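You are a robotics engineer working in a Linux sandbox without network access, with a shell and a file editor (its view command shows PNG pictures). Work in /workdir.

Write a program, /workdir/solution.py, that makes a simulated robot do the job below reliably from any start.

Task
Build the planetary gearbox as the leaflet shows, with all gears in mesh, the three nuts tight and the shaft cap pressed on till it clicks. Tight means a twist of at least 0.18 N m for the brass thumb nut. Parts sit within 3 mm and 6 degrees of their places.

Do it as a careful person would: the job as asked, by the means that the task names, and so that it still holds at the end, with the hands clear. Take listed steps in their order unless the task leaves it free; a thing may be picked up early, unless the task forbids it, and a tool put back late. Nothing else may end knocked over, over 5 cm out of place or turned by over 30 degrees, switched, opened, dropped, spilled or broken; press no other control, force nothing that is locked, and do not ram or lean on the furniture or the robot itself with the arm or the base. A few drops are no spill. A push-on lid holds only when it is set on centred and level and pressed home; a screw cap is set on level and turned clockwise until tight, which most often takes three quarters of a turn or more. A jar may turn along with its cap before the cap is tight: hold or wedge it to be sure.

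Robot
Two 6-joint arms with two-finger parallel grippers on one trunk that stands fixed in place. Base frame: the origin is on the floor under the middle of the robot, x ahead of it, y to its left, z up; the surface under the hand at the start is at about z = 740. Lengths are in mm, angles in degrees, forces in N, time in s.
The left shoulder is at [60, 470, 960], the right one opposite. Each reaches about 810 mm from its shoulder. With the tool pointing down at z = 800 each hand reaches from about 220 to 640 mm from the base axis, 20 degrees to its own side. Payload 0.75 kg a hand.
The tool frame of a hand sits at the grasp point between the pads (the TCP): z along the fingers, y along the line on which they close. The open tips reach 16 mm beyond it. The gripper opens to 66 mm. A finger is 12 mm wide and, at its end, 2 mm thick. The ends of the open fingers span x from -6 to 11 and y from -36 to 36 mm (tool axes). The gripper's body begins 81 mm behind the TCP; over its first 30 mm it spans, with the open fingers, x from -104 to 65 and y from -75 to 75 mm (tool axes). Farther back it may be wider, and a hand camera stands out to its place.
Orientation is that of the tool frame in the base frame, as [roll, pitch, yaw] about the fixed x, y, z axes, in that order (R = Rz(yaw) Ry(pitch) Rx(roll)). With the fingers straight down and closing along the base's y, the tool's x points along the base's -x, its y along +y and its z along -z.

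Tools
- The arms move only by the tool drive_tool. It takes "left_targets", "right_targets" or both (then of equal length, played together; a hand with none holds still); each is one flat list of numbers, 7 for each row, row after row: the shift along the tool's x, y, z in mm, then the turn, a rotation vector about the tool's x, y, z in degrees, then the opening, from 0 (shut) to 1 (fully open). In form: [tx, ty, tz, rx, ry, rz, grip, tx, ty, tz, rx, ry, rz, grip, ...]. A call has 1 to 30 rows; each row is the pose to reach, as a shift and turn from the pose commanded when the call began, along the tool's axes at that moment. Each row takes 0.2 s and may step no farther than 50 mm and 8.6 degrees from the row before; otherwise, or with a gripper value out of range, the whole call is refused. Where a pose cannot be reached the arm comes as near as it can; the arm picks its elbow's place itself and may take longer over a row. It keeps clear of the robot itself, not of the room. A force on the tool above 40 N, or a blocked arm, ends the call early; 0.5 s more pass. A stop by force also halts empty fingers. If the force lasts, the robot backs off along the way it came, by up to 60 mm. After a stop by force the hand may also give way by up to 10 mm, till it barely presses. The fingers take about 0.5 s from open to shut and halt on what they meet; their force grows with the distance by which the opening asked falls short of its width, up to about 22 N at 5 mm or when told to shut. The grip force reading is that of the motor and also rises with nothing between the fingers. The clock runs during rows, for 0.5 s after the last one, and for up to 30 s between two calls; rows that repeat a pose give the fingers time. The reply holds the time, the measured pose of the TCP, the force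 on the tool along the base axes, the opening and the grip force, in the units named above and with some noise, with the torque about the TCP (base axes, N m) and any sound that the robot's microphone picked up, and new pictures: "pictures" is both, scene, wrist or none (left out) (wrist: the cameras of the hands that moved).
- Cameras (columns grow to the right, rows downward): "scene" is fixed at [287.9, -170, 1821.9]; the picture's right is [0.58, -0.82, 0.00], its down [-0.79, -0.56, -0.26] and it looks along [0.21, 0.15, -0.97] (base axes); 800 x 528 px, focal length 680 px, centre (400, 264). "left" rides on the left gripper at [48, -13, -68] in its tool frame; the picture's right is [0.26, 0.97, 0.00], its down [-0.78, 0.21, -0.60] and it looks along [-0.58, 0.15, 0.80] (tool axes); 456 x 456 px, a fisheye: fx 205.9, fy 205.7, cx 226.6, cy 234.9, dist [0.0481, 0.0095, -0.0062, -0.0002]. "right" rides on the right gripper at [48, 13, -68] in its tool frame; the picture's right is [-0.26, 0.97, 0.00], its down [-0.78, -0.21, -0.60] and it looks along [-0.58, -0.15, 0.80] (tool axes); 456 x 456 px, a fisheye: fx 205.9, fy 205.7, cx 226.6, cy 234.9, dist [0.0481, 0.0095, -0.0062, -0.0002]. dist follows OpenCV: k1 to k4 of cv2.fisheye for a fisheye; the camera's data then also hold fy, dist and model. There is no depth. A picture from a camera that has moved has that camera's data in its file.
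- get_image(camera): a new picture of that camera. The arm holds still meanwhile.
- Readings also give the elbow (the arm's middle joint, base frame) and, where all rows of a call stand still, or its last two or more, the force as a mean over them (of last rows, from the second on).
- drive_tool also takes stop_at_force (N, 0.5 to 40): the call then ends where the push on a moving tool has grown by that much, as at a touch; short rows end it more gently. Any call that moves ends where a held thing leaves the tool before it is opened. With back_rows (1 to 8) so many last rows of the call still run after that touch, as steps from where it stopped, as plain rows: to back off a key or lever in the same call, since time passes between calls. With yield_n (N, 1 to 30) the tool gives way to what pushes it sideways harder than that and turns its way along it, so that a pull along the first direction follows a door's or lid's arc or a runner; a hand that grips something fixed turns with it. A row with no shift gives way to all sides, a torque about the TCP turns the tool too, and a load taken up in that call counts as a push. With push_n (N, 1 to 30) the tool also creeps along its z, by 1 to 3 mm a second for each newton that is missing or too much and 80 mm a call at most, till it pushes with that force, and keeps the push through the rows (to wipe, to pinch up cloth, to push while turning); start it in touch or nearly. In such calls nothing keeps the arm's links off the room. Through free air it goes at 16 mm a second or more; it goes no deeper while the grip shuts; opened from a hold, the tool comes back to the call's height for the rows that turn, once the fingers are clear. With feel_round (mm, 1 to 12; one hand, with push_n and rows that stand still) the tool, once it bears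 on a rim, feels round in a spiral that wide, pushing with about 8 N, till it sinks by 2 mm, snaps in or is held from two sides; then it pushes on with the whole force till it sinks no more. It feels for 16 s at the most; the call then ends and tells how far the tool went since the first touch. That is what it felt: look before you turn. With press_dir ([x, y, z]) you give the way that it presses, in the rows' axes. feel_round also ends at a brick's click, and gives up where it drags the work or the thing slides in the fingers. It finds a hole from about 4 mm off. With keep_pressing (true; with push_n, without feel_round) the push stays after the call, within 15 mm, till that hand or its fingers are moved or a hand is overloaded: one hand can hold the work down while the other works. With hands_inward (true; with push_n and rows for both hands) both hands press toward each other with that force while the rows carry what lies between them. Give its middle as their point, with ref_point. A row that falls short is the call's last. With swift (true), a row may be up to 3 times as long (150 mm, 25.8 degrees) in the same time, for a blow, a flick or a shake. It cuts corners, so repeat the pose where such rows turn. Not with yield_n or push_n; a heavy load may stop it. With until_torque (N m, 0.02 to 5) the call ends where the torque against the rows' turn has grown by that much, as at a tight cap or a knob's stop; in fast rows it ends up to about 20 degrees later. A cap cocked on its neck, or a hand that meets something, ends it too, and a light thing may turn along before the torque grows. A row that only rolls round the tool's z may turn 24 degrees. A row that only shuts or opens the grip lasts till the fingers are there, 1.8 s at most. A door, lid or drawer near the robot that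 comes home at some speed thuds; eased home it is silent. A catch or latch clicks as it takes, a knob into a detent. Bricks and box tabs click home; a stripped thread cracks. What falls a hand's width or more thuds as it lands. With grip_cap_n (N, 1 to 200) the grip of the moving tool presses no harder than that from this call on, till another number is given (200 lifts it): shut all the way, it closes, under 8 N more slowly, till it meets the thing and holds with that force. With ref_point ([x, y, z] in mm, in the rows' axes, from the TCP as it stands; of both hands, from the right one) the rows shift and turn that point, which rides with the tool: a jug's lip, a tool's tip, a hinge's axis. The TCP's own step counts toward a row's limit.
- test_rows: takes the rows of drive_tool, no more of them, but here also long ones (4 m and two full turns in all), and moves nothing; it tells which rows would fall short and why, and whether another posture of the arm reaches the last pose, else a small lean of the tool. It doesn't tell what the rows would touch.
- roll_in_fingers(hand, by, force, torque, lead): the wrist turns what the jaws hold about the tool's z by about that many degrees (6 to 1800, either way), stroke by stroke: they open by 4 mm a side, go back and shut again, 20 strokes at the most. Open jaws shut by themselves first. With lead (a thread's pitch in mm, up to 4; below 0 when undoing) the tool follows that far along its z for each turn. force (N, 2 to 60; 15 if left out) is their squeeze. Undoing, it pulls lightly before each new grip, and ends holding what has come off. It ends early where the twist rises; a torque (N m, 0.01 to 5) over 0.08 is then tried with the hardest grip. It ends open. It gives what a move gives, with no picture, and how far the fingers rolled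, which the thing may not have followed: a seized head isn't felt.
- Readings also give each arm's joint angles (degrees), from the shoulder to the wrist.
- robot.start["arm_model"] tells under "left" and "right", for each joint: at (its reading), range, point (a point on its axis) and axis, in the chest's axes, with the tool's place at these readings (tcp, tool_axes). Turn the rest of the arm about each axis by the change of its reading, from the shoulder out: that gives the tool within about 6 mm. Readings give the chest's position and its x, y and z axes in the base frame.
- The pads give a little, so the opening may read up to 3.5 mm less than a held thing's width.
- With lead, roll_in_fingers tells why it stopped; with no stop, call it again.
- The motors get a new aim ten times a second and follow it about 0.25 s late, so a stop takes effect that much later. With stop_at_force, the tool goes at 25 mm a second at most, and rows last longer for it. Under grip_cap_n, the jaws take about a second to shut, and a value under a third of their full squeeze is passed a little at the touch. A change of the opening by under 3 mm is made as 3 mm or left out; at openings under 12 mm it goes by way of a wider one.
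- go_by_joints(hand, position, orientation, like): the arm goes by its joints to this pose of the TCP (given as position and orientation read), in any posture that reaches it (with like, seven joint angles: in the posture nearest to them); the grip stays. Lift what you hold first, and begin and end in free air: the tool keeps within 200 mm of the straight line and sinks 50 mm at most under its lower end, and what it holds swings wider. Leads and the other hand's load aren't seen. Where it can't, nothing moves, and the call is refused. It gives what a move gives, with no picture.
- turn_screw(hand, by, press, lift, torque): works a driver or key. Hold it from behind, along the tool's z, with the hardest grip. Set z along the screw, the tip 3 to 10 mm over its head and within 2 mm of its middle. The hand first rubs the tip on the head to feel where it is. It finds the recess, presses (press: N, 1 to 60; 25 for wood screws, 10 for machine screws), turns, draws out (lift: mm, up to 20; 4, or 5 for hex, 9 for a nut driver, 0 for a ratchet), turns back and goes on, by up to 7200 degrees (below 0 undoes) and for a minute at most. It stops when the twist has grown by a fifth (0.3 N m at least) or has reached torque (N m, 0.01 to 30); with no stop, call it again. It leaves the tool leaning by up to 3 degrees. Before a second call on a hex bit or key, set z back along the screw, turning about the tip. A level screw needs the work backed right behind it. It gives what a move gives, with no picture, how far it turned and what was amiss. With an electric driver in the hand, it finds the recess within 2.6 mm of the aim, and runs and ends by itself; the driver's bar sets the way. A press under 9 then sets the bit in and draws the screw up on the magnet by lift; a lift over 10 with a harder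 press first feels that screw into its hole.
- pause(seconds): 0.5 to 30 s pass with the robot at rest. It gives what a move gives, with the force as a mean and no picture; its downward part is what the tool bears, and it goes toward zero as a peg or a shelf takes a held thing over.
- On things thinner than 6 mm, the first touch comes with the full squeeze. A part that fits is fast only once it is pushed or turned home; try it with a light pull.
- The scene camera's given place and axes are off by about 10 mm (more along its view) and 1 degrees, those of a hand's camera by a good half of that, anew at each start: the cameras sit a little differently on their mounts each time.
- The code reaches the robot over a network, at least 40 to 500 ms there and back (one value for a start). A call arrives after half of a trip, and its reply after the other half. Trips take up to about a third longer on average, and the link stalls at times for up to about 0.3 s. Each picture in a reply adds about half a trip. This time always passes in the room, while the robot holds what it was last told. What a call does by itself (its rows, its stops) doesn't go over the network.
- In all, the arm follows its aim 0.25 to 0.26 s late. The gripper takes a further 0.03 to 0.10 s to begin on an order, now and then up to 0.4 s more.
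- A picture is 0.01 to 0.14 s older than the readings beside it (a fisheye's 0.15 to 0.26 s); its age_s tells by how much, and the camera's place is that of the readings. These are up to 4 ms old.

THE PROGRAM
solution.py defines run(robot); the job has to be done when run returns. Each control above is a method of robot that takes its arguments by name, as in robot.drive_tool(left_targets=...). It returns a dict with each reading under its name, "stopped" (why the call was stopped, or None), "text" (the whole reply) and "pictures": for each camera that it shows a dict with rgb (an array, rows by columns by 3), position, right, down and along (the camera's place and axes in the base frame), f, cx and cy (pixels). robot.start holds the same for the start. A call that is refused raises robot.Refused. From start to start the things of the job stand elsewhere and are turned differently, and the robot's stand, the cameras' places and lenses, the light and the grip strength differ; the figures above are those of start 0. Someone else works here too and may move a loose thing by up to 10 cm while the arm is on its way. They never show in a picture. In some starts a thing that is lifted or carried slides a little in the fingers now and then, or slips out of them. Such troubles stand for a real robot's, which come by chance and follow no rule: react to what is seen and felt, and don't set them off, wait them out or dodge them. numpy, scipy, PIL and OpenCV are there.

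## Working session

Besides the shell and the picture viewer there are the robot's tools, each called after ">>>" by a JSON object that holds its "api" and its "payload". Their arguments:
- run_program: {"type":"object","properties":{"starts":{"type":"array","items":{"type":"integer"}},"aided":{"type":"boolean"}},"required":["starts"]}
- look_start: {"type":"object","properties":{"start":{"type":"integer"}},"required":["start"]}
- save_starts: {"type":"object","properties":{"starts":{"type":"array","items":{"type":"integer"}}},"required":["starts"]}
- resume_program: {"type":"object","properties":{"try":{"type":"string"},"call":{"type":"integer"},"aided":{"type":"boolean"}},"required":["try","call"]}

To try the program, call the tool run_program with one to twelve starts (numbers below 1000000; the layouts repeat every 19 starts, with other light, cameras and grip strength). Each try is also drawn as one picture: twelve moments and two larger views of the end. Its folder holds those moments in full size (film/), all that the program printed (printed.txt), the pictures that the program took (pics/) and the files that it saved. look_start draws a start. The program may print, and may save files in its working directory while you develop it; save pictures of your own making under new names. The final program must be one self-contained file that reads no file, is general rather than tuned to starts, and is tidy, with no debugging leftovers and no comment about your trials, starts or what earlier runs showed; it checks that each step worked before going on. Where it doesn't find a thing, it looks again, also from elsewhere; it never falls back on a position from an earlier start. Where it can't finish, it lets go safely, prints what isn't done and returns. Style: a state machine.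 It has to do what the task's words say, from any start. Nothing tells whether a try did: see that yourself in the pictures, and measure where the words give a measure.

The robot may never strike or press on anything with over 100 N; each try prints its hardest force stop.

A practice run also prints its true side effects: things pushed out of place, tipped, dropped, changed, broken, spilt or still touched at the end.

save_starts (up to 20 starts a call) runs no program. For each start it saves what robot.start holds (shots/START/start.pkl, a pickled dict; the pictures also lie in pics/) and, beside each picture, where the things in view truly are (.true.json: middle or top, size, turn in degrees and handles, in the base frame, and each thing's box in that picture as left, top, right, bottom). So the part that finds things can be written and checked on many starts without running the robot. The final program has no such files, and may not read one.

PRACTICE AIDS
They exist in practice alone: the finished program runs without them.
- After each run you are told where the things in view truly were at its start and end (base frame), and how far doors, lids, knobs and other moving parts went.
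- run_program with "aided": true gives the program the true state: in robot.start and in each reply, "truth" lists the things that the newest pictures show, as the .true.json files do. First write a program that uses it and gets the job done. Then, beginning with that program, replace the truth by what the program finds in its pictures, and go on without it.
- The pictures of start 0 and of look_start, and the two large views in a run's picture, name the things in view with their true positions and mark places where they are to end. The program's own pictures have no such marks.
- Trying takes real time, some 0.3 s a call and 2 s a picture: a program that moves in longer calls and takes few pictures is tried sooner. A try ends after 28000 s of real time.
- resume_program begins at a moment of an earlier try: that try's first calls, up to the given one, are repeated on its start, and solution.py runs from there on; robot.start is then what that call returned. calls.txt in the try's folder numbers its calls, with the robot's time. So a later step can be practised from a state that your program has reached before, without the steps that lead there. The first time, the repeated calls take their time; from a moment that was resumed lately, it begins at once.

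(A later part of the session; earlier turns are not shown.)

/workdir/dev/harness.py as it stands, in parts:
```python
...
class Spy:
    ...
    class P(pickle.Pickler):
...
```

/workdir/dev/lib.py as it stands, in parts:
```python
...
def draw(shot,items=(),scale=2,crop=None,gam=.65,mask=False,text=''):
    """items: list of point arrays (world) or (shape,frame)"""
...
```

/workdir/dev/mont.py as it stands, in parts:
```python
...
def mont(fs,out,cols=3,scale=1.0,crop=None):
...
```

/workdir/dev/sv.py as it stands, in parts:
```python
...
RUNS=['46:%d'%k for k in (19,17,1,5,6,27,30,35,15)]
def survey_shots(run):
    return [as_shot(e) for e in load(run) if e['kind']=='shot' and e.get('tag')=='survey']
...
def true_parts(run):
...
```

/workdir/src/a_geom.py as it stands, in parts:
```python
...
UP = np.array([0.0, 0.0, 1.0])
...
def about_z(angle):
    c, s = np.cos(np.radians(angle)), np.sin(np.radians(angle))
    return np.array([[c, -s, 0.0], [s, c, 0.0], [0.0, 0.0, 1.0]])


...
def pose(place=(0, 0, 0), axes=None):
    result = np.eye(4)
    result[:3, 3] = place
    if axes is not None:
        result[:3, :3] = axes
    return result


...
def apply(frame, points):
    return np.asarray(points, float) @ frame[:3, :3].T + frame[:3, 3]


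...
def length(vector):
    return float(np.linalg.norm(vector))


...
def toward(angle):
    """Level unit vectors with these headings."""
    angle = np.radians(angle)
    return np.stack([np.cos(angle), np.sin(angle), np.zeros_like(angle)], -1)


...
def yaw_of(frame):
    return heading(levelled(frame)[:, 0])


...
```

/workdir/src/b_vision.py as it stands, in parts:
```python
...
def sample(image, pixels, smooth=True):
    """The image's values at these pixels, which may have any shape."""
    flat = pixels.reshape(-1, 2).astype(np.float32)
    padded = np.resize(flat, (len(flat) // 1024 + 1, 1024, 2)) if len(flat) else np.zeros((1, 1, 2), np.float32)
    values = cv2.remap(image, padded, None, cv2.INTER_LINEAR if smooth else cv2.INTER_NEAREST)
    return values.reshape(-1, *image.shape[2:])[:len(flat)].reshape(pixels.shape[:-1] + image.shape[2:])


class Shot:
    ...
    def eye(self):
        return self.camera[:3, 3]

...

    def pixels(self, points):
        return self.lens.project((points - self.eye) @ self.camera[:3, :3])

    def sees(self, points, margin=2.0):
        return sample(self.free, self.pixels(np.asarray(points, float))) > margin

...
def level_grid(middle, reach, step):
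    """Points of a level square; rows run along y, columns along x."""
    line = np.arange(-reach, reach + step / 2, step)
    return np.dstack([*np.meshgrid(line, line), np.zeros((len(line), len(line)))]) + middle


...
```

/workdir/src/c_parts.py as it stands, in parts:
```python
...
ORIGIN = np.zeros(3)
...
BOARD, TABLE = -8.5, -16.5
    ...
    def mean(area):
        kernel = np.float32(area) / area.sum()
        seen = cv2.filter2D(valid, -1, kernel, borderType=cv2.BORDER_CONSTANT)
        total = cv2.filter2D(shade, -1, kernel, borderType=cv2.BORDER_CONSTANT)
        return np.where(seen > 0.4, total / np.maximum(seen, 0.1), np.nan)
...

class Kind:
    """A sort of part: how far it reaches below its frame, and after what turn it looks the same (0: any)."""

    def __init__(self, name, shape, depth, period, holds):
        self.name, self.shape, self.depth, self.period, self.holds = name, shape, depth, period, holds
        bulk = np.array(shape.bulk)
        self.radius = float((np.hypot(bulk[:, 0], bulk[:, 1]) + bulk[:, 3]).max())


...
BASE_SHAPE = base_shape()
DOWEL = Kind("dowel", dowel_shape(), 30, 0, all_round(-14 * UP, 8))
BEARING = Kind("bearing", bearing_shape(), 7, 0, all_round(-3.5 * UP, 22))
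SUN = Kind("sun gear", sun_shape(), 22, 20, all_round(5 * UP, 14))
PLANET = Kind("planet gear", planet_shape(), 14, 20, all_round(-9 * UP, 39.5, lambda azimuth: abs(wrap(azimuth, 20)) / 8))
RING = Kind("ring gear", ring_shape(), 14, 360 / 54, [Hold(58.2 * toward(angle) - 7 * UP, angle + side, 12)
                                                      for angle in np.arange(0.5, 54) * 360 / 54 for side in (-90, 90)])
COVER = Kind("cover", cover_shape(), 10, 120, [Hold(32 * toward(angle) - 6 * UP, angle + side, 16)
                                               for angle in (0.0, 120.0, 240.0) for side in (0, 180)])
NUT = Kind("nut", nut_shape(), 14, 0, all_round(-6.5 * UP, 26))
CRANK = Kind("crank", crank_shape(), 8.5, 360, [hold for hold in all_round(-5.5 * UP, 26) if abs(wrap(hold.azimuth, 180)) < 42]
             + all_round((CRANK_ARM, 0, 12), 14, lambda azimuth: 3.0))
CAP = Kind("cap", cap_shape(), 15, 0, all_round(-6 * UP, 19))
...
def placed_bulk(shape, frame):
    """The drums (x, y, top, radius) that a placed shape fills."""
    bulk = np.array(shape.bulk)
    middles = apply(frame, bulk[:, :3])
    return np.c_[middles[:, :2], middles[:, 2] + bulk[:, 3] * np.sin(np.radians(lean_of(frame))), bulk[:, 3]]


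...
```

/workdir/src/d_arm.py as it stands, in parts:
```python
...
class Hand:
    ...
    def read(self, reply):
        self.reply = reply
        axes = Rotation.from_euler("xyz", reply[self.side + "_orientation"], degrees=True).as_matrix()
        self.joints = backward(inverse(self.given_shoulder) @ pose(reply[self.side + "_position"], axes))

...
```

```bash
cd /workdir; python3 - <<'E'
s=open('src/c_parts.py').read()
s=s.replace('''class Kind:
    """A sort of part: how far it reaches below its frame, and after what turn it looks the same (0: any)."""

    def __init__(self, name, shape, depth, period, holds):
        self.name, self.shape, self.depth, self.period, self.holds = name, shape, depth, period, holds
''','''class Kind:
    """A sort of part: how far it reaches below its frame, and after what turn it looks the same (0: any)."""

    def __init__(self, name, shape, depth, period, holds):
        self.name, self.shape, self.depth, self.period, self.holds = name, shape, depth, period, holds
''')
open('src/c_parts.py','w').write(s)
s=open('src/b_vision.py').read()
s=s.replace('''    def pixels(self, points):
''','''    @functools.cached_property
    def tint(self):
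        """Log red and blue against green, and a share of log green, less those of the worktop."""
        red, green, blue = np.moveaxis(np.log(self.rgb + 8), -1, 0)
        tint = np.dstack([red - green, blue - green, 0.3 * green])
        worktop = (self.free > 3) & (tint[..., 1] < -0.12) & (abs(tint[..., 0] - 0.15) < 0.17)
        return tint - np.median(tint[worktop] if worktop.any() else tint[self.lens.inside], axis=0)

    def pixels(self, points):
''')
open('src/b_vision.py','w').write(s)
E
cat > src/f_survey.py <<'E'


# --------------------------------------------------------------------------------------
# Finding loose parts by their colours, and measuring them by their edges
# --------------------------------------------------------------------------------------
class Look:
    """The inner and outer radius of a part's top face, and the run of tints that it takes on, with their spread."""

    def __init__(self, inner, outer, spread, *tints):
        self.inner, self.outer, self.spread = inner, outer, spread
        self.tints = np.float32(np.vstack([np.linspace(first, second, 5) for first, second in zip(tints, tints[1:])]))

    def likeness(self, tints):
        return np.exp(-np.min([((tints - tint) ** 2).sum(-1) for tint in self.tints], axis=0) / self.spread ** 2)


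LOOKS = {COVER: Look(9, 17, 0.13, (-0.11, 0.24, 0.01), (-0.11, 0.25, 0.14)),
         RING: Look(54, 63, 0.3, (0.65, 0.2, -0.2), (1.1, 0.2, -0.27)),
         CRANK: Look(7, 13, 0.35, (-0.8, -0.42, 0.06), (-1.5, -0.52, -0.05)),
         SUN: Look(8, 17, 0.22, (0.05, -0.78, 0.03), (0.07, -1.25, 0.0)),
         PLANET: Look(6, 17, 0.3, (-0.6, 0.24, 0.06), (-1.35, 0.25, 0.0)),
         BEARING: Look(5.5, 10, 0.16, (-0.2, 0.47, -0.03), (-0.37, 0.72, -0.15)),
         CAP: Look(0, 8.5, 0.16, (0.3, -0.05, 0.04), (0.6, -0.4, -0.08)),
         NUT: Look(4.5, 12, 0.13, (0.1, -0.55, -0.08), (0.0, -0.35, 0.07), (-0.12, -0.12, 0.16), (-0.13, 0.22, 0.19)),
         DOWEL: Look(0, 3.5, 0.11, (-0.09, 0.21, -0.08), (-0.11, 0.26, 0.14))}
SEARCH_STEP = 2.0


def band(inner, outer):
    """A filter that takes the mean between two radii."""
    apart = np.linalg.norm(level_grid(ORIGIN, SEARCH_STEP * np.ceil(outer / SEARCH_STEP), SEARCH_STEP), axis=-1)
    kernel = np.float32((apart >= inner) & (apart <= outer))
    return kernel / kernel.sum()


def views_of(grid, shots):
    """For each picture that shows some of a level grid: the picture, that window of the grid, its pixels and their weights."""
    for shot in shots:
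        window = tuple(slice(*np.searchsorted(line, (middle - 300, middle + 300)))
                       for line, middle in ((grid[:, 0, 1], shot.eye[1]), (grid[0, :, 0], shot.eye[0])))
        if grid[window].size:
            pixels = shot.pixels(grid[window])
            nearness = np.exp(-(np.linalg.norm(grid[window] - shot.eye, axis=-1) / 240) ** 3)
            yield shot, window, pixels, np.float32(nearness * (sample(shot.free, pixels) > 3))


def sight(kind, shots, middle, reach, taken):
    """(score, rough frame) of what looks like this kind of part and lies clear of the taken drums, the best first."""
    look = LOOKS[kind]
    grid = level_grid(np.r_[middle[:2], BOARD + kind.depth], reach, SEARCH_STEP)
    total, weights = np.zeros(grid.shape[:2]), np.full(grid.shape[:2], 0.08)
    for shot, window, pixels, nearness in views_of(grid, shots):
        seen = np.float32(nearness > 0)
        likeness = sample(look.likeness(shot.tint), pixels) * seen
        face, around = ([cv2.filter2D(image, -1, kernel, borderType=cv2.BORDER_CONSTANT) for image in (likeness, seen)]
                        for kernel in (band(look.inner, look.outer), band(look.outer + 7, look.outer + 13)))
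        score = np.clip(face[0] / (face[1] + 0.05) - 1.5 * around[0] / (around[1] + 0.05), 0, 1)
        weight = nearness.max(initial=0) * face[1] ** 3 * cv2.dilate(nearness, np.ones((5, 5))) / (nearness.max() + 1e-6)
        total[window] += weight * (score + cv2.dilate(score, np.ones((5, 5)))) / 2
        weights[window] += weight
    score = cv2.GaussianBlur(total / weights, (0, 0), 1.0)
    for x, y, _, radius in taken:
        score[np.hypot(grid[..., 0] - x, grid[..., 1] - y) < radius + min(look.outer, 6) - 100 * (kind is RING)] = 0
    found = []
    while len(found) < 8 and score.max() > 0.12:
        place = grid[np.unravel_index(score.argmax(), score.shape)]
        found.append((score.max(), rough_frame(kind, shots, place)))
        score[np.linalg.norm(grid - place, axis=-1) < kind.radius + look.outer + 6] = 0
    return found


def rough_frame(kind, shots, place):
    """A level frame at the place, turned so that the part's arms lie on its colour."""
    if kind.period < 60:
        return pose(place)
    bulk = np.array(kind.shape.bulk)
    arms = bulk[bulk[:, 2] == 0, :3]
    frames = [pose(place, about_z(angle)) for angle in np.arange(0.0, kind.period, 3.0)]
    points = np.array([apply(frame, arms) for frame in frames])
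    score = sum((LOOKS[kind].likeness(sample(shot.tint, shot.pixels(points))) * shot.sees(points)).sum(1)
                / length(shot.eye - place) ** 4 for shot in shots)
    return frames[ndimage.gaussian_filter1d(score, 2.0, mode="wrap").argmax()]
E
sed -i 's/weight = nearness.max(initial=0) \* face\[1\] \*\* 3 \* cv2.dilate(nearness, np.ones((5, 5))) \/ (nearness.max() + 1e-6)/weight = face[1] ** 3 * cv2.dilate(nearness, np.ones((5, 5)))/' src/f_survey.py
cd dev; cat > t.py <<'E'
from sv import *
COUNT={DOWEL:3,BEARING:4,SUN:1,PLANET:3,RING:1,COVER:1,NUT:3,CRANK:1,CAP:1}
for run in RUNS:
    S=survey_shots(run); T=true_parts(run); taken=placed_bulk(BASE_SHAPE,np.eye(4)); t0=time.time(); line=[]
    for k in LOOKS:
        F=sight(k,S,ORIGIN,520,taken); o=[]
        for i,(sc,f) in enumerate(F[:COUNT[k]+1]):
            d=min([length((t[1]-f[:3,3])[:2]) for t in T if t[0] is k],default=99)
            o.append(('|' if i==COUNT[k] else '')+'%.2f'%sc+(':%d'%d if d<25 else '@%d,%d'%tuple(f[:2,3]))+('/%d'%yaw_of(f) if k.period>60 and i==0 else ''))
            if i<COUNT[k]: taken=np.vstack([taken,placed_bulk(k.shape,f)])
        line.append(k.name[:3]+' '+' '.join(o))
    print(run,'%.0fs'%(time.time()-t0),'; '.join(line))
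E
python3 t.py
```

```text
46:19 10s cov 0.39@132,-270/108 |0.37@130,-388; rin 0.67:2; cra 0.58:1/102; sun 0.59:1; pla 0.79:1 0.77:1 0.68:3 |0.13@230,-120; bea 0.62:1 0.61:1 0.60:1 0.59:1; cap 0.21@-82,-448 |0.16@312,160; nut 0.69:1 0.68@-132,-284 0.65:0 |0.29@20,-330; dow 0.52:1 0.52:1 0.48:1 |0.46@216,-128
46:17 11s cov 0.37:1/59 |0.24@216,176; rin 0.53:7; cra 0.61:0/-102; sun 0.54:3; pla 0.77:1 0.76:2 0.58:4 |0.14@254,2; bea 0.59:3 0.56:1 0.55:1 0.52:1; cap 0.46@-66,-332 |0.15@324,74; nut 0.68:1 0.67@-92,-386 0.40:2; dow 0.52:1 0.50:1 0.49:2 |0.48@238,-156
46:1 10s cov 0.35:2/59 |0.23@-400,42; rin 0.54:6; cra 0.62:0/-96; sun 0.60:1; pla 0.81:1 0.80:1 0.62:2 |0.14@248,-184; bea 0.65:1 0.61:1 0.60:1 0.59:1; cap 0.20@336,78; nut 0.60:1 0.53:0 0.39@-152,-408; dow 0.49:2 0.49:1 0.48:1 |0.42@232,-184
46:5 10s cov 0.37@130,-388/117 |0.35@132,-268; rin 0.56:6; cra 0.60:1/-99; sun 0.62:2; pla 0.79:1 0.78:0 0.58:4 |0.14@242,-134; bea 0.68:1 0.64:1 0.63:1 0.60:1; cap 0.29@-126,-458 |0.14@320,144; nut 0.70:1 0.70:1 0.53:2 |0.33@132,-266; dow 0.54:1 0.54:1 0.53:1 |0.52@246,-146
46:6 10s cov 0.38@28,-328/0 |0.37@132,-268; rin 0.55:5; cra 0.61:2/-99; sun 0.59:1; pla 0.78:1 0.78:1 0.66:2 |0.13@244,-160; bea 0.62:1 0.61:1 0.60:1 0.60:1; cap 0.42@-86,-432; nut 0.69:0 0.68:1 0.67@-136,-304 |0.30@132,-266; dow 0.55:1 0.53@226,-160 0.52@248,-148 |0.52:1
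46:27 10s cov 0.37@132,-270/117 |0.36@26,-330; rin 0.52:4; cra 0.58:3/99; sun 0.59:1; pla 0.80:1 0.79:1 0.62:3 |0.13@254,-14; bea 0.63:2 0.60:1 0.59:1 0.58:1; cap 0.43@-132,-400 |0.16@316,116; nut 0.68:1 0.68:0 0.31@-148,-348 |0.31@22,-330; dow 0.55:1 0.54:1 0.54:1 |0.48@224,-160
46:30 10s cov 0.39:2/63 |0.22@210,192; rin 0.56:4; cra 0.61:0/-102; sun 0.64:1; pla 0.80:1 0.79:1 0.56:5 |0.15@236,-122; bea 0.63:1 0.62:1 0.60:1 0.59:1; cap 0.32:5 |0.13@314,162; nut 0.64:1 0.63:1 0.60:1 |0.14@210,194; dow 0.51:1 0.51:1 0.50:1 |0.49@240,-134
46:35 10s cov 0.37:2/59 |0.27@210,194; rin 0.70:1; cra 0.58:2/-96; sun 0.57:1; pla 0.79:1 0.79:1 0.60:4 |0.13@234,-122; bea 0.68:1 0.63:1 0.63:1 0.60:1; cap 0.35@-56,-434 |0.13@312,98; nut 0.67:1 0.62:0 0.57@-156,-310 |0.14@-124,414; dow 0.51:1 0.51@216,-126 0.50@238,-134 |0.49:2
46:15 10s cov 0.35@132,-268/117 |0.34@130,-388; rin 0.56:6; cra 0.59:2/-99; sun 0.61:2; pla 0.80:1 0.79:0 0.68:1; bea 0.66:1 0.63:1 0.63:1 0.62:1; cap 0.44@-104,-486 |0.14@310,160; nut 0.65:0 0.61@-112,-328 0.52:1 |0.26@22,-330; dow 0.55:1 0.52:1 0.50:1 |0.50@218,-126
```

```bash
cd /workdir; python3 - <<'E'
s=open('src/f_survey.py').read()
s=s.replace('''        return np.exp(-np.min([((tints - tint) ** 2).sum(-1) for tint in self.tints], axis=0) / self.spread ** 2)
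''','''        flat = tints.reshape(-1, 3).T
        apart = ((self.tints ** 2).sum(1)[:, None] - 2 * self.tints @ flat).min(0) + (flat ** 2).sum(0)
        return np.exp(-apart / self.spread ** 2).reshape(tints.shape[:-1])
''')
a=s.index("        seen = np.float32(nearness > 0)"); b=s.index("        total[window]")
s=s[:a]+'''        seen, tints = np.float32(nearness > 0), sample(shot.tint, pixels)
        likeness = look.likeness(tints)
        face, face_seen = (mean_in(image, look.inner, look.outer) for image in (likeness * seen, seen))
        around, around_seen = (mean_in(image, look.outer + 7, look.outer + 13)
                               for image in (np.maximum(likeness, PAPER.likeness(tints)) * seen, seen))
        score = np.clip(face / (face_seen + 0.05) - 1.5 * around / (around_seen + 0.05), 0, 1)
        weight = face_seen ** 3 * cv2.dilate(nearness, np.ones((5, 5)))
'''+s[b:]
a=s.index("def band"); b=s.index("def views_of")
s=s[:a]+'''def mean_in(image, inner, outer):
    """At each point of a search grid, the mean between two radii."""
    apart = np.linalg.norm(level_grid(ORIGIN, SEARCH_STEP * np.ceil(outer / SEARCH_STEP), SEARCH_STEP), axis=-1)
    kernel = np.float32((apart >= inner) & (apart <= outer))
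    return cv2.filter2D(image, -1, kernel / kernel.sum(), borderType=cv2.BORDER_CONSTANT)


'''+s[b:]
s=s.replace("SEARCH_STEP = 2.0","PAPER = Look(0, 0, 0.15, (-0.11, 0.25, -0.05), (-0.11, 0.25, 0.2))\nSEARCH_STEP = 2.0")
a=s.index("        found.append(")
s=s[:a]+'''        share, frame = rough_frame(kind, shots, place)
        found.append((score.max() * share, frame))
        score[np.linalg.norm(grid - place, axis=-1) < 2 * look.outer + 6] = 0
    return sorted(found, key=lambda pair: -pair[0])


def rough_frame(kind, shots, place):
    """A level frame at the place, turned so that the part's arms lie on its colour, and the share of them that does."""
    if kind.period < 60:
        return 1.0, pose(place)
    bulk = np.array(kind.shape.bulk)
    arms = bulk[(bulk[:, 2] == 0) & bulk[:, :2].any(1), :3]
    frames = [pose(place, about_z(angle)) for angle in np.arange(0.0, kind.period, 3.0)]
    points = np.array([apply(frame, arms) for frame in frames])
    weights = np.array([shot.sees(points) / length(shot.eye - place) ** 4 for shot in shots]) + 1e-16
    likeness = [LOOKS[kind].likeness(sample(shot.tint, shot.pixels(points))) for shot in shots]
    shares = ndimage.gaussian_filter1d(np.average(likeness, 0, weights).mean(1), 2.0, mode="wrap")
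    return shares.max(), frames[shares.argmax()]
'''
open('src/f_survey.py','w').write(s)
E
cd dev; cp t.py sv1.py; cat > t.py <<'E'
from sv import *
C={'46:19':(-82,-448),'46:17':(-66,-332),'46:5':(-126,-458),'46:6':(-86,-432),'46:27':(-132,-400),'46:35':(-56,-434),'46:15':(-104,-486),'46:1':(-138,-322)}
ims=[]
for run,c in C.items():
    o=[];P=np.r_[c,4.]
    for s in sorted([s for s in survey_shots(run) if s.sees(P[None],6)[0]],key=lambda s:length(s.eye-P))[:3]:
        o.append(np.median(sample(s.tint,s.pixels(P+3*toward(np.arange(0,360,45.)))),0)); ims.append(draw(s,[P],2,(P,35),gam=1))
    print(run,*o)
mont(ims,'/workdir/v/a.png',12,1)
E
python3 t.py; python3 sv1.py | sed 's/rin .*cap/cap/'
```

```text
46:19 [ 0.5  -0.56 -0.11] [ 0.44 -0.47 -0.07] [ 0.29 -0.25  0.01]
46:17 [ 0.25 -0.    0.02] [ 0.37 -0.45 -0.05] [ 0.27 -0.05  0.03]
46:5 [ 0.48 -0.53 -0.09] [ 0.4  -0.24 -0.07] [ 0.48 -0.5  -0.06]
46:6 [ 0.42 -0.24 -0.1 ] [ 0.46 -0.5  -0.09] [ 0.33 -0.22 -0.02]
46:27 [ 0.5  -0.46 -0.17] [ 0.37 -0.24 -0.05] [ 0.27 -0.05  0.02]
46:35 [ 0.45 -0.25 -0.16] [ 0.48 -0.6  -0.08] [ 0.31 -0.13 -0.01]
46:15 [0.23 0.02 0.  ] [ 0.35 -0.25 -0.04] [ 0.26 -0.17  0.01]
46:1 [ 0.08 -0.06 -0.12] [ 0.52 -0.4  -0.21] [ 0.46 -0.3  -0.19]
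46:19 7s cov 0.27:2/59 |0.10@132,-270; cap 0.17@-82,-448; nut 0.68:1 0.67@-132,-284 0.64:0; dow 0.48:1 0.48:1 0.45:1 |0.45@216,-128
46:17 6s cov 0.29:1/59 |0.10@132,-270; cap 0.38@-66,-332; nut 0.67:1 0.65@-92,-386 0.40:2; dow 0.49:1 0.47:1 0.46@238,-156 |0.46:1
46:1 6s cov 0.24:2/59 |0.08@132,-270; cap ; nut 0.58:1 0.51:0 0.38@-152,-408; dow 0.45:1 0.45:1 0.45:2 |0.41@232,-184
46:5 6s cov 0.27:2/59 |0.10@130,-388; cap 0.25@-126,-458; nut 0.68:1 0.67:1 0.53:2; dow 0.52@224,-136 0.52:1 0.51:1 |0.51@246,-146
46:6 6s cov 0.28:3/59 |0.11@28,-328; cap 0.38@-86,-432; nut 0.67:0 0.67:1 0.66@-136,-304; dow 0.53@226,-160 0.51:1 0.51@248,-148 |0.50@248,-172
46:27 6s cov 0.28:2/59 |0.10@132,-270; cap 0.40@-134,-400; nut 0.66:1 0.66:0 0.30@-148,-348; dow 0.51:1 0.51:1 0.51:1 |0.47@224,-160
46:30 6s cov 0.30:2/59 |0.10@28,-330; cap 0.20:5; nut 0.63:1 0.60:1 0.59:1; dow 0.49:1 0.48@240,-134 0.46:1 |0.45:1
46:35 6s cov 0.27:2/59 |0.09@132,-268; cap 0.31@-56,-434; nut 0.65:1 0.61:0 0.56@-156,-310; dow 0.51@216,-126 0.50@238,-134 0.48:1 |0.47:3
46:15 7s cov 0.26:2/59 |0.09@132,-268; cap 0.39@-104,-486; nut 0.64:0 0.59@-112,-328 0.51:1; dow 0.51:1 0.49:1 0.49@218,-126 |0.46:1
```

```bash
cd /workdir/dev; cat > t.py <<'E'
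from sv import *
ims=[cv2.imread('/workdir/v/a.png')]
row=[]
for run,c in (('46:6',(226,-160)),('46:35',(216,-126)),('46:5',(224,-136))):
    P=np.r_[c,21.5]
    for s in sorted([s for s in survey_shots(run) if s.sees(P[None],6)[0]],key=lambda s:length(s.eye-P))[:4]:
        row.append(draw(s,[P],2,(P,35),gam=1))
row=np.hstack(row); w=ims[0].shape[1]
cv2.imwrite('/workdir/v/b.png',np.vstack([ims[0],np.pad(row,((0,0),(0,max(0,w-row.shape[1])),(0,0)))[:,:w]]))
E
python3 t.py
```

```text
(no output)
```

View /workdir/v/b.png

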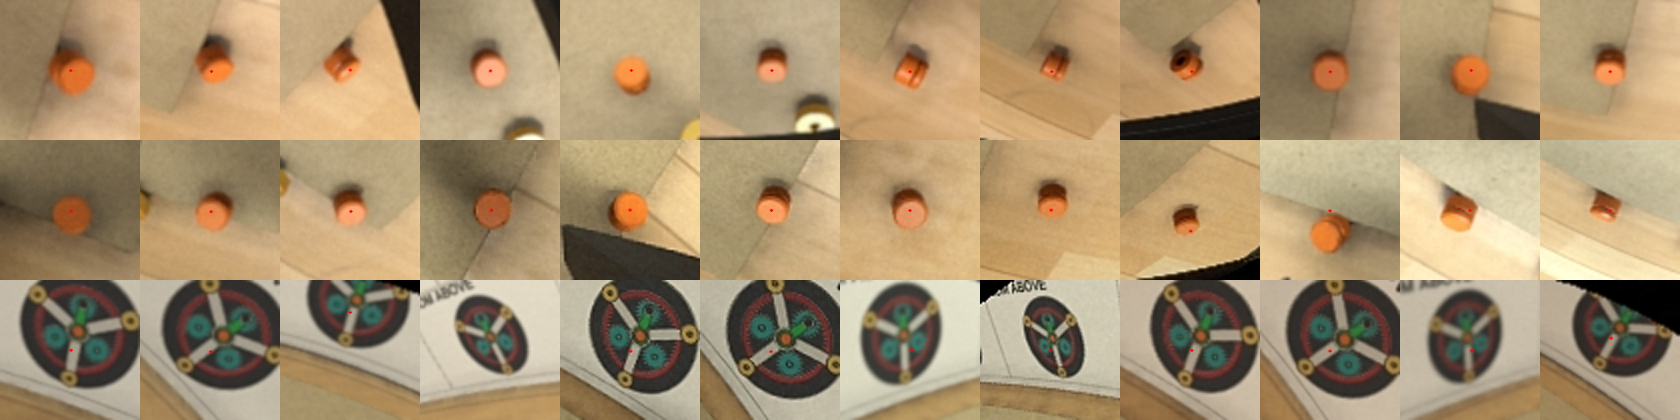

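```bash
cd /workdir; python3 - <<'E'
s=open('src/f_survey.py').read()
s=s.replace("CAP: Look(0, 8.5, 0.16, (0.3, -0.05, 0.04), (0.6, -0.4, -0.08)),","CAP: Look(0, 8.0, 0.12, (0.27, -0.03, 0.02), (0.48, -0.55, -0.07), (0.48, -0.3, -0.2), (0.36, -0.2, -0.06)),")
s=s.replace("PAPER = Look(0, 0, 0.15, (-0.11, 0.25, -0.05), (-0.11, 0.25, 0.2))","WORKTOP = Look(0, 0, 0.17, (0.0, 0.0, -0.25), (0.0, 0.0, 0.0), (0.07, -0.05, 0.08), (0.0, 0.03, 0.12))")
a=s.index("    total, weights = np.zeros(grid"); b=s.index("        weight = face_seen")
s=s[:a]+'''    total, weights = np.zeros(grid.shape[:2]), np.full(grid.shape[:2], 0.08)
    room = room_on(grid, taken)
    for shot, window, pixels, nearness in views_of(grid, shots):
        seen, tints = np.float32(nearness > 0), sample(shot.tint, pixels)
        likeness = look.likeness(tints)
        strange = np.maximum(1.5 * likeness, (1 - WORKTOP.likeness(tints)) * (room[window] > 0))
        face, face_seen = (mean_in(image, look.inner, look.outer) for image in (likeness * seen, seen))
        around, around_seen = (mean_in(image, look.outer + 7, look.outer + 13) for image in (strange * seen, seen))
        score = face / (face_seen + 0.05) * np.clip(1 - around / (around_seen + 0.05), 0, 1)
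'''+s[b:]
a=s.index("    score = cv2.GaussianBlur(total"); b=s.index("    found = []")
s=s[:a]+'''    score = cv2.GaussianBlur(total / weights, (0, 0), 1.0) * ((room > min(look.outer, 6)) | (kind is RING))
'''+s[b:]
s=s.replace("def views_of(",'''def room_on(grid, drums):
    """How far each point of a search grid is from the nearest drum."""
    clear = np.ones(grid.shape[:2], np.uint8)
    for x, y, _, radius in drums:
        middle = np.round(((x, y) - grid[0, 0, :2]) / SEARCH_STEP)
        cv2.circle(clear, (int(middle[0]), int(middle[1])), round(radius / SEARCH_STEP), 0, -1)
    return SEARCH_STEP * np.minimum(cv2.distanceTransform(clear, cv2.DIST_L2, 5), 200)


def views_of(''')
open('src/f_survey.py','w').write(s)
E
cd dev; python3 sv1.py | sed 's/cra .*bea/bea/'; cat > t.py <<'E'
from sv import *
ims=[]
R={}
for run in RUNS+['44:%d'%k for k in (7,12,14)]+['45:%d'%k for k in (21,22,23,28,29,32,37)]: R[int(run.split(':')[1])%19]=run
for lay in sorted(R):
    S=[s for s in survey_shots(R[lay]) if s.side=='right']; tk=placed_bulk(BASE_SHAPE,np.eye(4))
    F=sight(CAP,S,(-60,-330),200,tk)[:1]+sight(NUT,S,(-60,-330),200,tk)[:3]
    for i in range(4):
        P=F[i][1][:3,3] if i<len(F) else np.array([-90,-300,0.])
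        ss=sorted([s for s in S if s.sees(P[None],8)[0]],key=lambda s:length(s.eye-P))
        for s in (ss+ss)[:2 if i==0 else 1]: ims.append(draw(s,[],2,(P,27),gam=1,text=lay if i==0 else ''))
mont(ims,'/workdir/v/a.png',15,1)
E
python3 t.py
```

```text
46:19 5s cov 0.34:2/59 |0.14@26,-330; rin 0.60:2; bea 0.61:1 0.59:1 0.59:1 0.56:1; cap 0.51@-82,-450; nut 0.67:1 0.66@-132,-284 0.64:0 |0.21@-122,318; dow 0.51:1 0.50:1 0.48:1 |0.40@122,-404
46:17 5s cov 0.35:1/59 |0.13@26,-330; rin 0.49:7; bea 0.57:3 0.55:1 0.54:1 0.52:1; cap 0.63@-66,-332; nut 0.68@-92,-386 0.67:1 0.40:1 |0.20@-216,-508; dow 0.53:1 0.50:1 0.47:2 |0.36@122,-404
46:1 5s cov 0.32:2/59 |0.11@226,-254; rin 0.49:6; bea 0.61:1 0.59:1 0.58:1 0.55:1; cap 0.29@-146,-322; nut 0.60:1 0.54:0 0.38@-152,-408 |0.19@-252,-284; dow 0.49:2 0.49:1 0.49:1 |0.34@120,-388
46:5 5s cov 0.33:2/59 |0.12@130,-388; rin 0.50:6; bea 0.63:1 0.61:1 0.61:1 0.57:1; cap 0.45@-126,-458; nut 0.70:1 0.68:1 0.49:4 |0.24@-126,414; dow 0.54:1 0.54:1 0.52:1 |0.37@122,-402
46:6 5s cov 0.34:3/59 |0.14@28,-328; rin 0.50:5; bea 0.61:1 0.60:1 0.60:1 0.59:1; cap 0.72@-86,-432; nut 0.67:0 0.67:1 0.64@-136,-304 |0.22@-122,366; dow 0.56:1 0.52:1 0.50:1 |0.36@122,-268
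46:27 5s cov 0.34:2/59 |0.13@26,-330; rin 0.48:4; bea 0.61:2 0.59:1 0.57:1 0.57:1; cap 0.64@-132,-400; nut 0.67:1 0.67:0 0.30@-148,-348 |0.23@-124,414; dow 0.56:1 0.54:1 0.53:1 |0.41@122,-402
46:30 5s cov 0.35:2/59 |0.14@28,-330; rin 0.51:4; bea 0.61:1 0.60:1 0.59:1 0.58:1; cap 0.31:5; nut 0.62:1 0.61:1 0.61:1 |0.21@-124,412; dow 0.51:1 0.50:1 0.49:1 |0.40@124,-404
46:35 5s cov 0.32:2/59 |0.12@26,-330; rin 0.62:1; bea 0.62:1 0.61:1 0.60:1 0.56:1; cap 0.66@-54,-434; nut 0.66:1 0.63:0 0.54@-156,-310 |0.22@-122,414; dow 0.52:1 0.50:2 0.48:3 |0.36@120,-402
46:15 5s cov 0.33:2/59 |0.12@132,-268; rin 0.51:6; bea 0.62:1 0.61:1 0.61:1 0.60:1; cap 0.54@-102,-486; nut 0.64:0 0.61@-112,-328 0.49:1 |0.21@-124,364; dow 0.54:1 0.52:1 0.50:1 |0.36@122,-402
```

View /workdir/v/a.png

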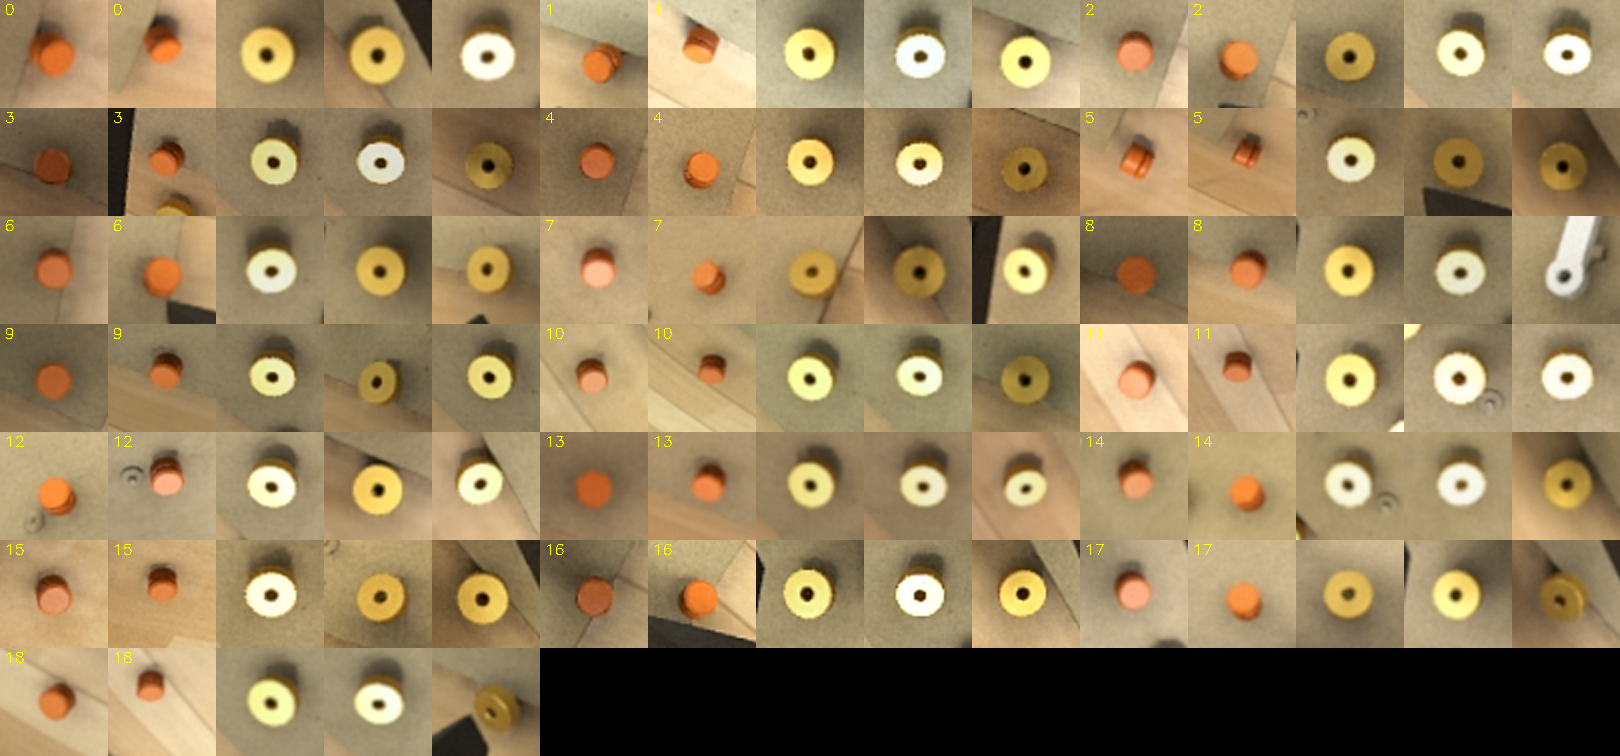

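```bash
cd /workdir; cat >> src/f_survey.py <<'E'


def roughness(shots, grid):
    """At each point of a search grid on the board, how much the pictures show there besides bare worktop."""
    total, weights = np.full(grid.shape[:2], 0.05), np.full(grid.shape[:2], 0.05)
    for shot, window, pixels, nearness in views_of(grid, shots):
        soft = cv2.GaussianBlur(shot.tint, (0, 0), 0.9) * np.float32((2.0, 2.0, 3.3))
        lines = np.linalg.norm(soft - cv2.GaussianBlur(soft, (0, 0), 2.2), axis=-1) / 0.035
        rough = np.maximum(sample(lines, pixels), 2 - 3 * WORKTOP.likeness(sample(shot.tint, pixels)))
        weight = cv2.erode(nearness, np.ones((5, 5))) ** 2
        total[window] += weight * mean_in(np.clip(rough, 0, 2), 0, 5)
        weights[window] += weight
    return total / weights
E
cd dev; cat > t.py <<'E'
from sv import *
ims=[]
for run in ('46:19','46:1','46:5','46:6'):
    S=survey_shots(run); G=level_grid(BOARD*UP,520,2.); r=roughness(S,G)
    im=cv2.applyColorMap(np.uint8(np.clip(r,0,1)*255),cv2.COLORMAP_JET).transpose(1,0,2)[::-1,::-1][120:390]
    ims.append(cv2.resize(im,None,fx=1.6,fy=1.6))
mont(ims,'/workdir/v/a.png',2,1)
E
python3 t.py
```

```text
(no output)
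```

View /workdir/v/a.png

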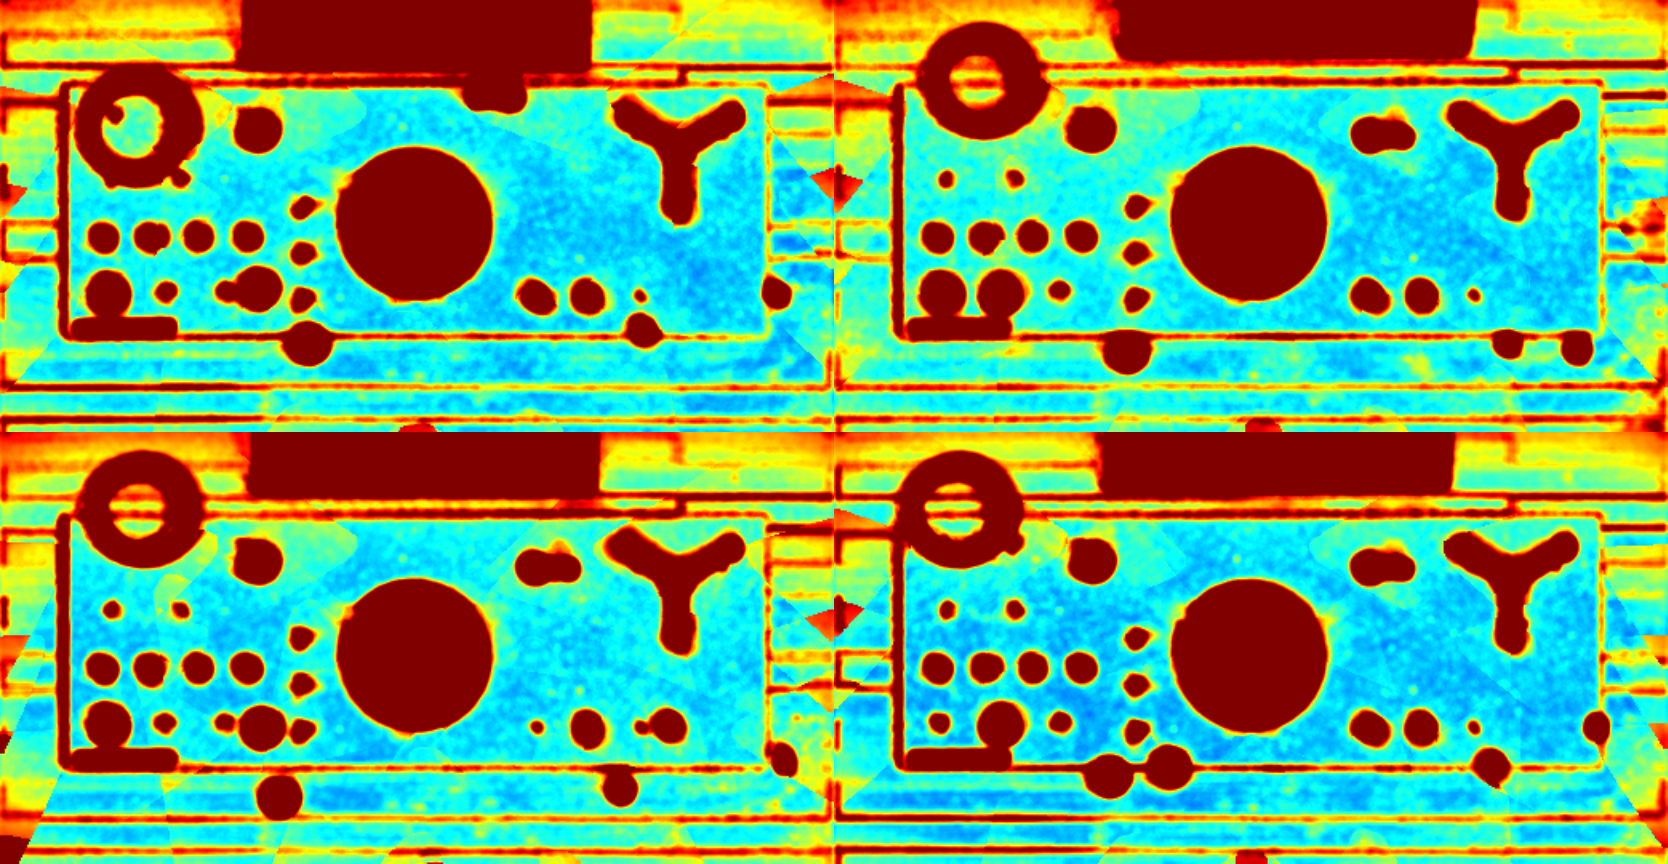

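```bash
cd /workdir; for r in 032 039; do f=$(ls -d runs/${r}_*)/solution.py; n=$(grep -n '^def main' $f | tail -1 | cut -d: -f1); echo "--- $f"; sed -n "$n,\$p" $f | awk 'NR>1 && /^def /{exit} {print}' | head -75; done
```

```text
--- runs/032_start0/solution.py
def main(robot):
    job = restore('/workdir/runs/028_start0/cp_nut_on.pkl', robot)
    carry = job.carry; hand = carry.hand
    part = min((p for p in job.parts if p.kind is NUT), key=lambda p: -p.place[2])
    middle = part.place.copy()
    radial = hand.bearing_to(middle)
    hold_down(job, job.hands[0], 110)
    hand.send([hand.joints - hand.slack])
    lean, lo, hi = 36, radial + 8, radial + 54
    now = hand.tool
    az = heading(now[:, 2])
    note('az', az - radial, 'lean', 180 - lean_of(now), 'middle', middle, 'corner', apply(now, CORNER), 'slack', hand.slack)
    spin = lambda a: pose(middle) @ pose(axes=about_z(a)) @ pose(-middle) @ now
    sweep(hand, [spin(a) for a in np.linspace(0, lo - az, 5)], 0, 0, pictures='wrist', hold=1)
    hand.shot(hand.reply)
    note('   TRUE', tell(hand, 'nut', middle), '| base', tell(hand, 'base', middle))
    b0, b1 = np.zeros(3), np.zeros(3)
    n = 0
    for k in range(5):
        sweep(hand, [shifted(nut_tool(middle, a, lean), b) for a, b in zip(np.linspace(lo, hi, 5), np.linspace(b0 + b1, b0, 5))], 44, 44, swift=True)
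        e0 = apply(hand.tool, CORNER) - apply(nut_tool(middle, hi, lean), CORNER)
        b0 -= .8 * e0
        sweep(hand, [shifted(nut_tool(middle, a, lean), b) for a, b in zip(np.linspace(hi, lo, 5), np.linspace(b0, b0 + b1, 5))], 44, 44, swift=True)
        e1 = apply(hand.tool, CORNER) - apply(nut_tool(middle, lo, lean), CORNER)
        b1 -= .7 * e1
        note('dry', e0, e1, b0, b1)
        if max(length(e0), length(e1)) < 2: break
    dry = b1.copy()
    for k in range(64):
        t = hand.reply['t']
        sweep(hand, [shifted(nut_tool(middle, a, lean), b) for a, b in zip(np.linspace(lo, hi, 5), np.linspace(b0 + b1, b0, 5))], 38, 38, swift=True, **(dict(pictures='wrist', hold=1) if k % 4 == 0 or n else {}))
        if k % 4 == 0 or n:
            f = job.refit([hand.shot(hand.reply)], part, (.01, .01, .01, 3, 3, 2), (10, 7, 4, 2.5, 1.5), frame=pose(middle))
            note('   TRUE', tell(hand, 'nut', middle), '| base', tell(hand, 'base', middle))
            if f.share > .5: middle = f.frame[:3, 3].copy()
            else: break
        e0 = apply(hand.tool, CORNER) - apply(nut_tool(middle, hi, lean), CORNER)
        sweep(hand, [shifted(nut_tool(middle, a, lean), b) for a, b in zip(np.linspace(hi, lo, 5), np.linspace(b0, b0 + b1, 5))], 0, 0, swift=True)
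        e1 = apply(hand.tool, CORNER) - apply(nut_tool(middle, lo, lean), CORNER)
        note(k, e0.round(1), e1.round(1), hand.gap, heading(hand.tool[:, 2]) - lo, hand.reply['right_ft_torque'], extra(hand), '%.1fs' % (hand.reply['t'] - t))
        b0 -= .4 * e0
        b1 = np.clip(b1 - .2 * (e1 - e0), dry - 2, dry + 2)
        if hand.gap < 20: break
        if k == 36: job.middle = middle; checkpoint('nearly', job)
        if hand.reply['right_ft_torque'][2] > .2:
            job.middle = middle
            checkpoint('tight%d' % n, job)
            n += 1
            if n > 3: break
    job.middle = middle
    checkpoint('turned', job)
--- runs/039_start0/solution.py
def main(robot):
    job = restore('/workdir/runs/032_start0/cp_nearly.pkl', robot)
    hand = job.carry.hand
    middle = job.middle
    radial = hand.bearing_to(middle)
    lean, lo, hi = 36, radial + 8, radial + 54
    b0, b1 = np.array([-4., -.4, -7]), np.array([2.9, -1.3, 5.2])
    T = lambda a: nut_tool(middle, a, lean)
    def back(**k):
        sweep(hand, [shifted(T(a), b) for a, b in zip(np.linspace(lo, hi, 5), np.linspace(b0 + b1, b0, 5))], 42, 42, swift=True, **k)
        e0 = apply(hand.tool, CORNER) - apply(T(hi), CORNER)
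        b0[:] -= .5 * e0
        return e0
    def forth(n, gap, **k):
        sweep(hand, [shifted(T(a), b) for a, b in zip(np.linspace(hi, lo, n), np.linspace(b0, b0 + b1, n))], gap, gap, swift=True, **k)
    for _ in range(2):
        back(); forth(5, 42)
    for _ in range(8):
        back(); forth(5, 0)
    back(pictures='wrist', hold=1); hand.shot(hand.reply)
    note(min(truths('nut'), key=lambda t: -t['centre'][2]))
    for cap, n, count in ((8, 5, 5), (12, 5, 2), (16, 5, 2), (200, 5, 4), (200, 13, 6), (200, 29, 4)):
        out = []
        for k in range(count):
            hand.grip(0, grip_cap_n=cap)
            forth(n, 0)
            r = hand.reply
            e0 = back(pictures='wrist', hold=1)
            hand.shot(hand.reply)
            out.append('%.2f %.0fN %s/%s' % (r['right_ft_torque'][2], r['right_grasp_force'], tell(hand, 'nut', middle).split()[-1], tell(hand, 'base', middle).split()[-1]))
        note(cap, n, ' | '.join(out), tell(hand, 'base', middle)[:14])
```

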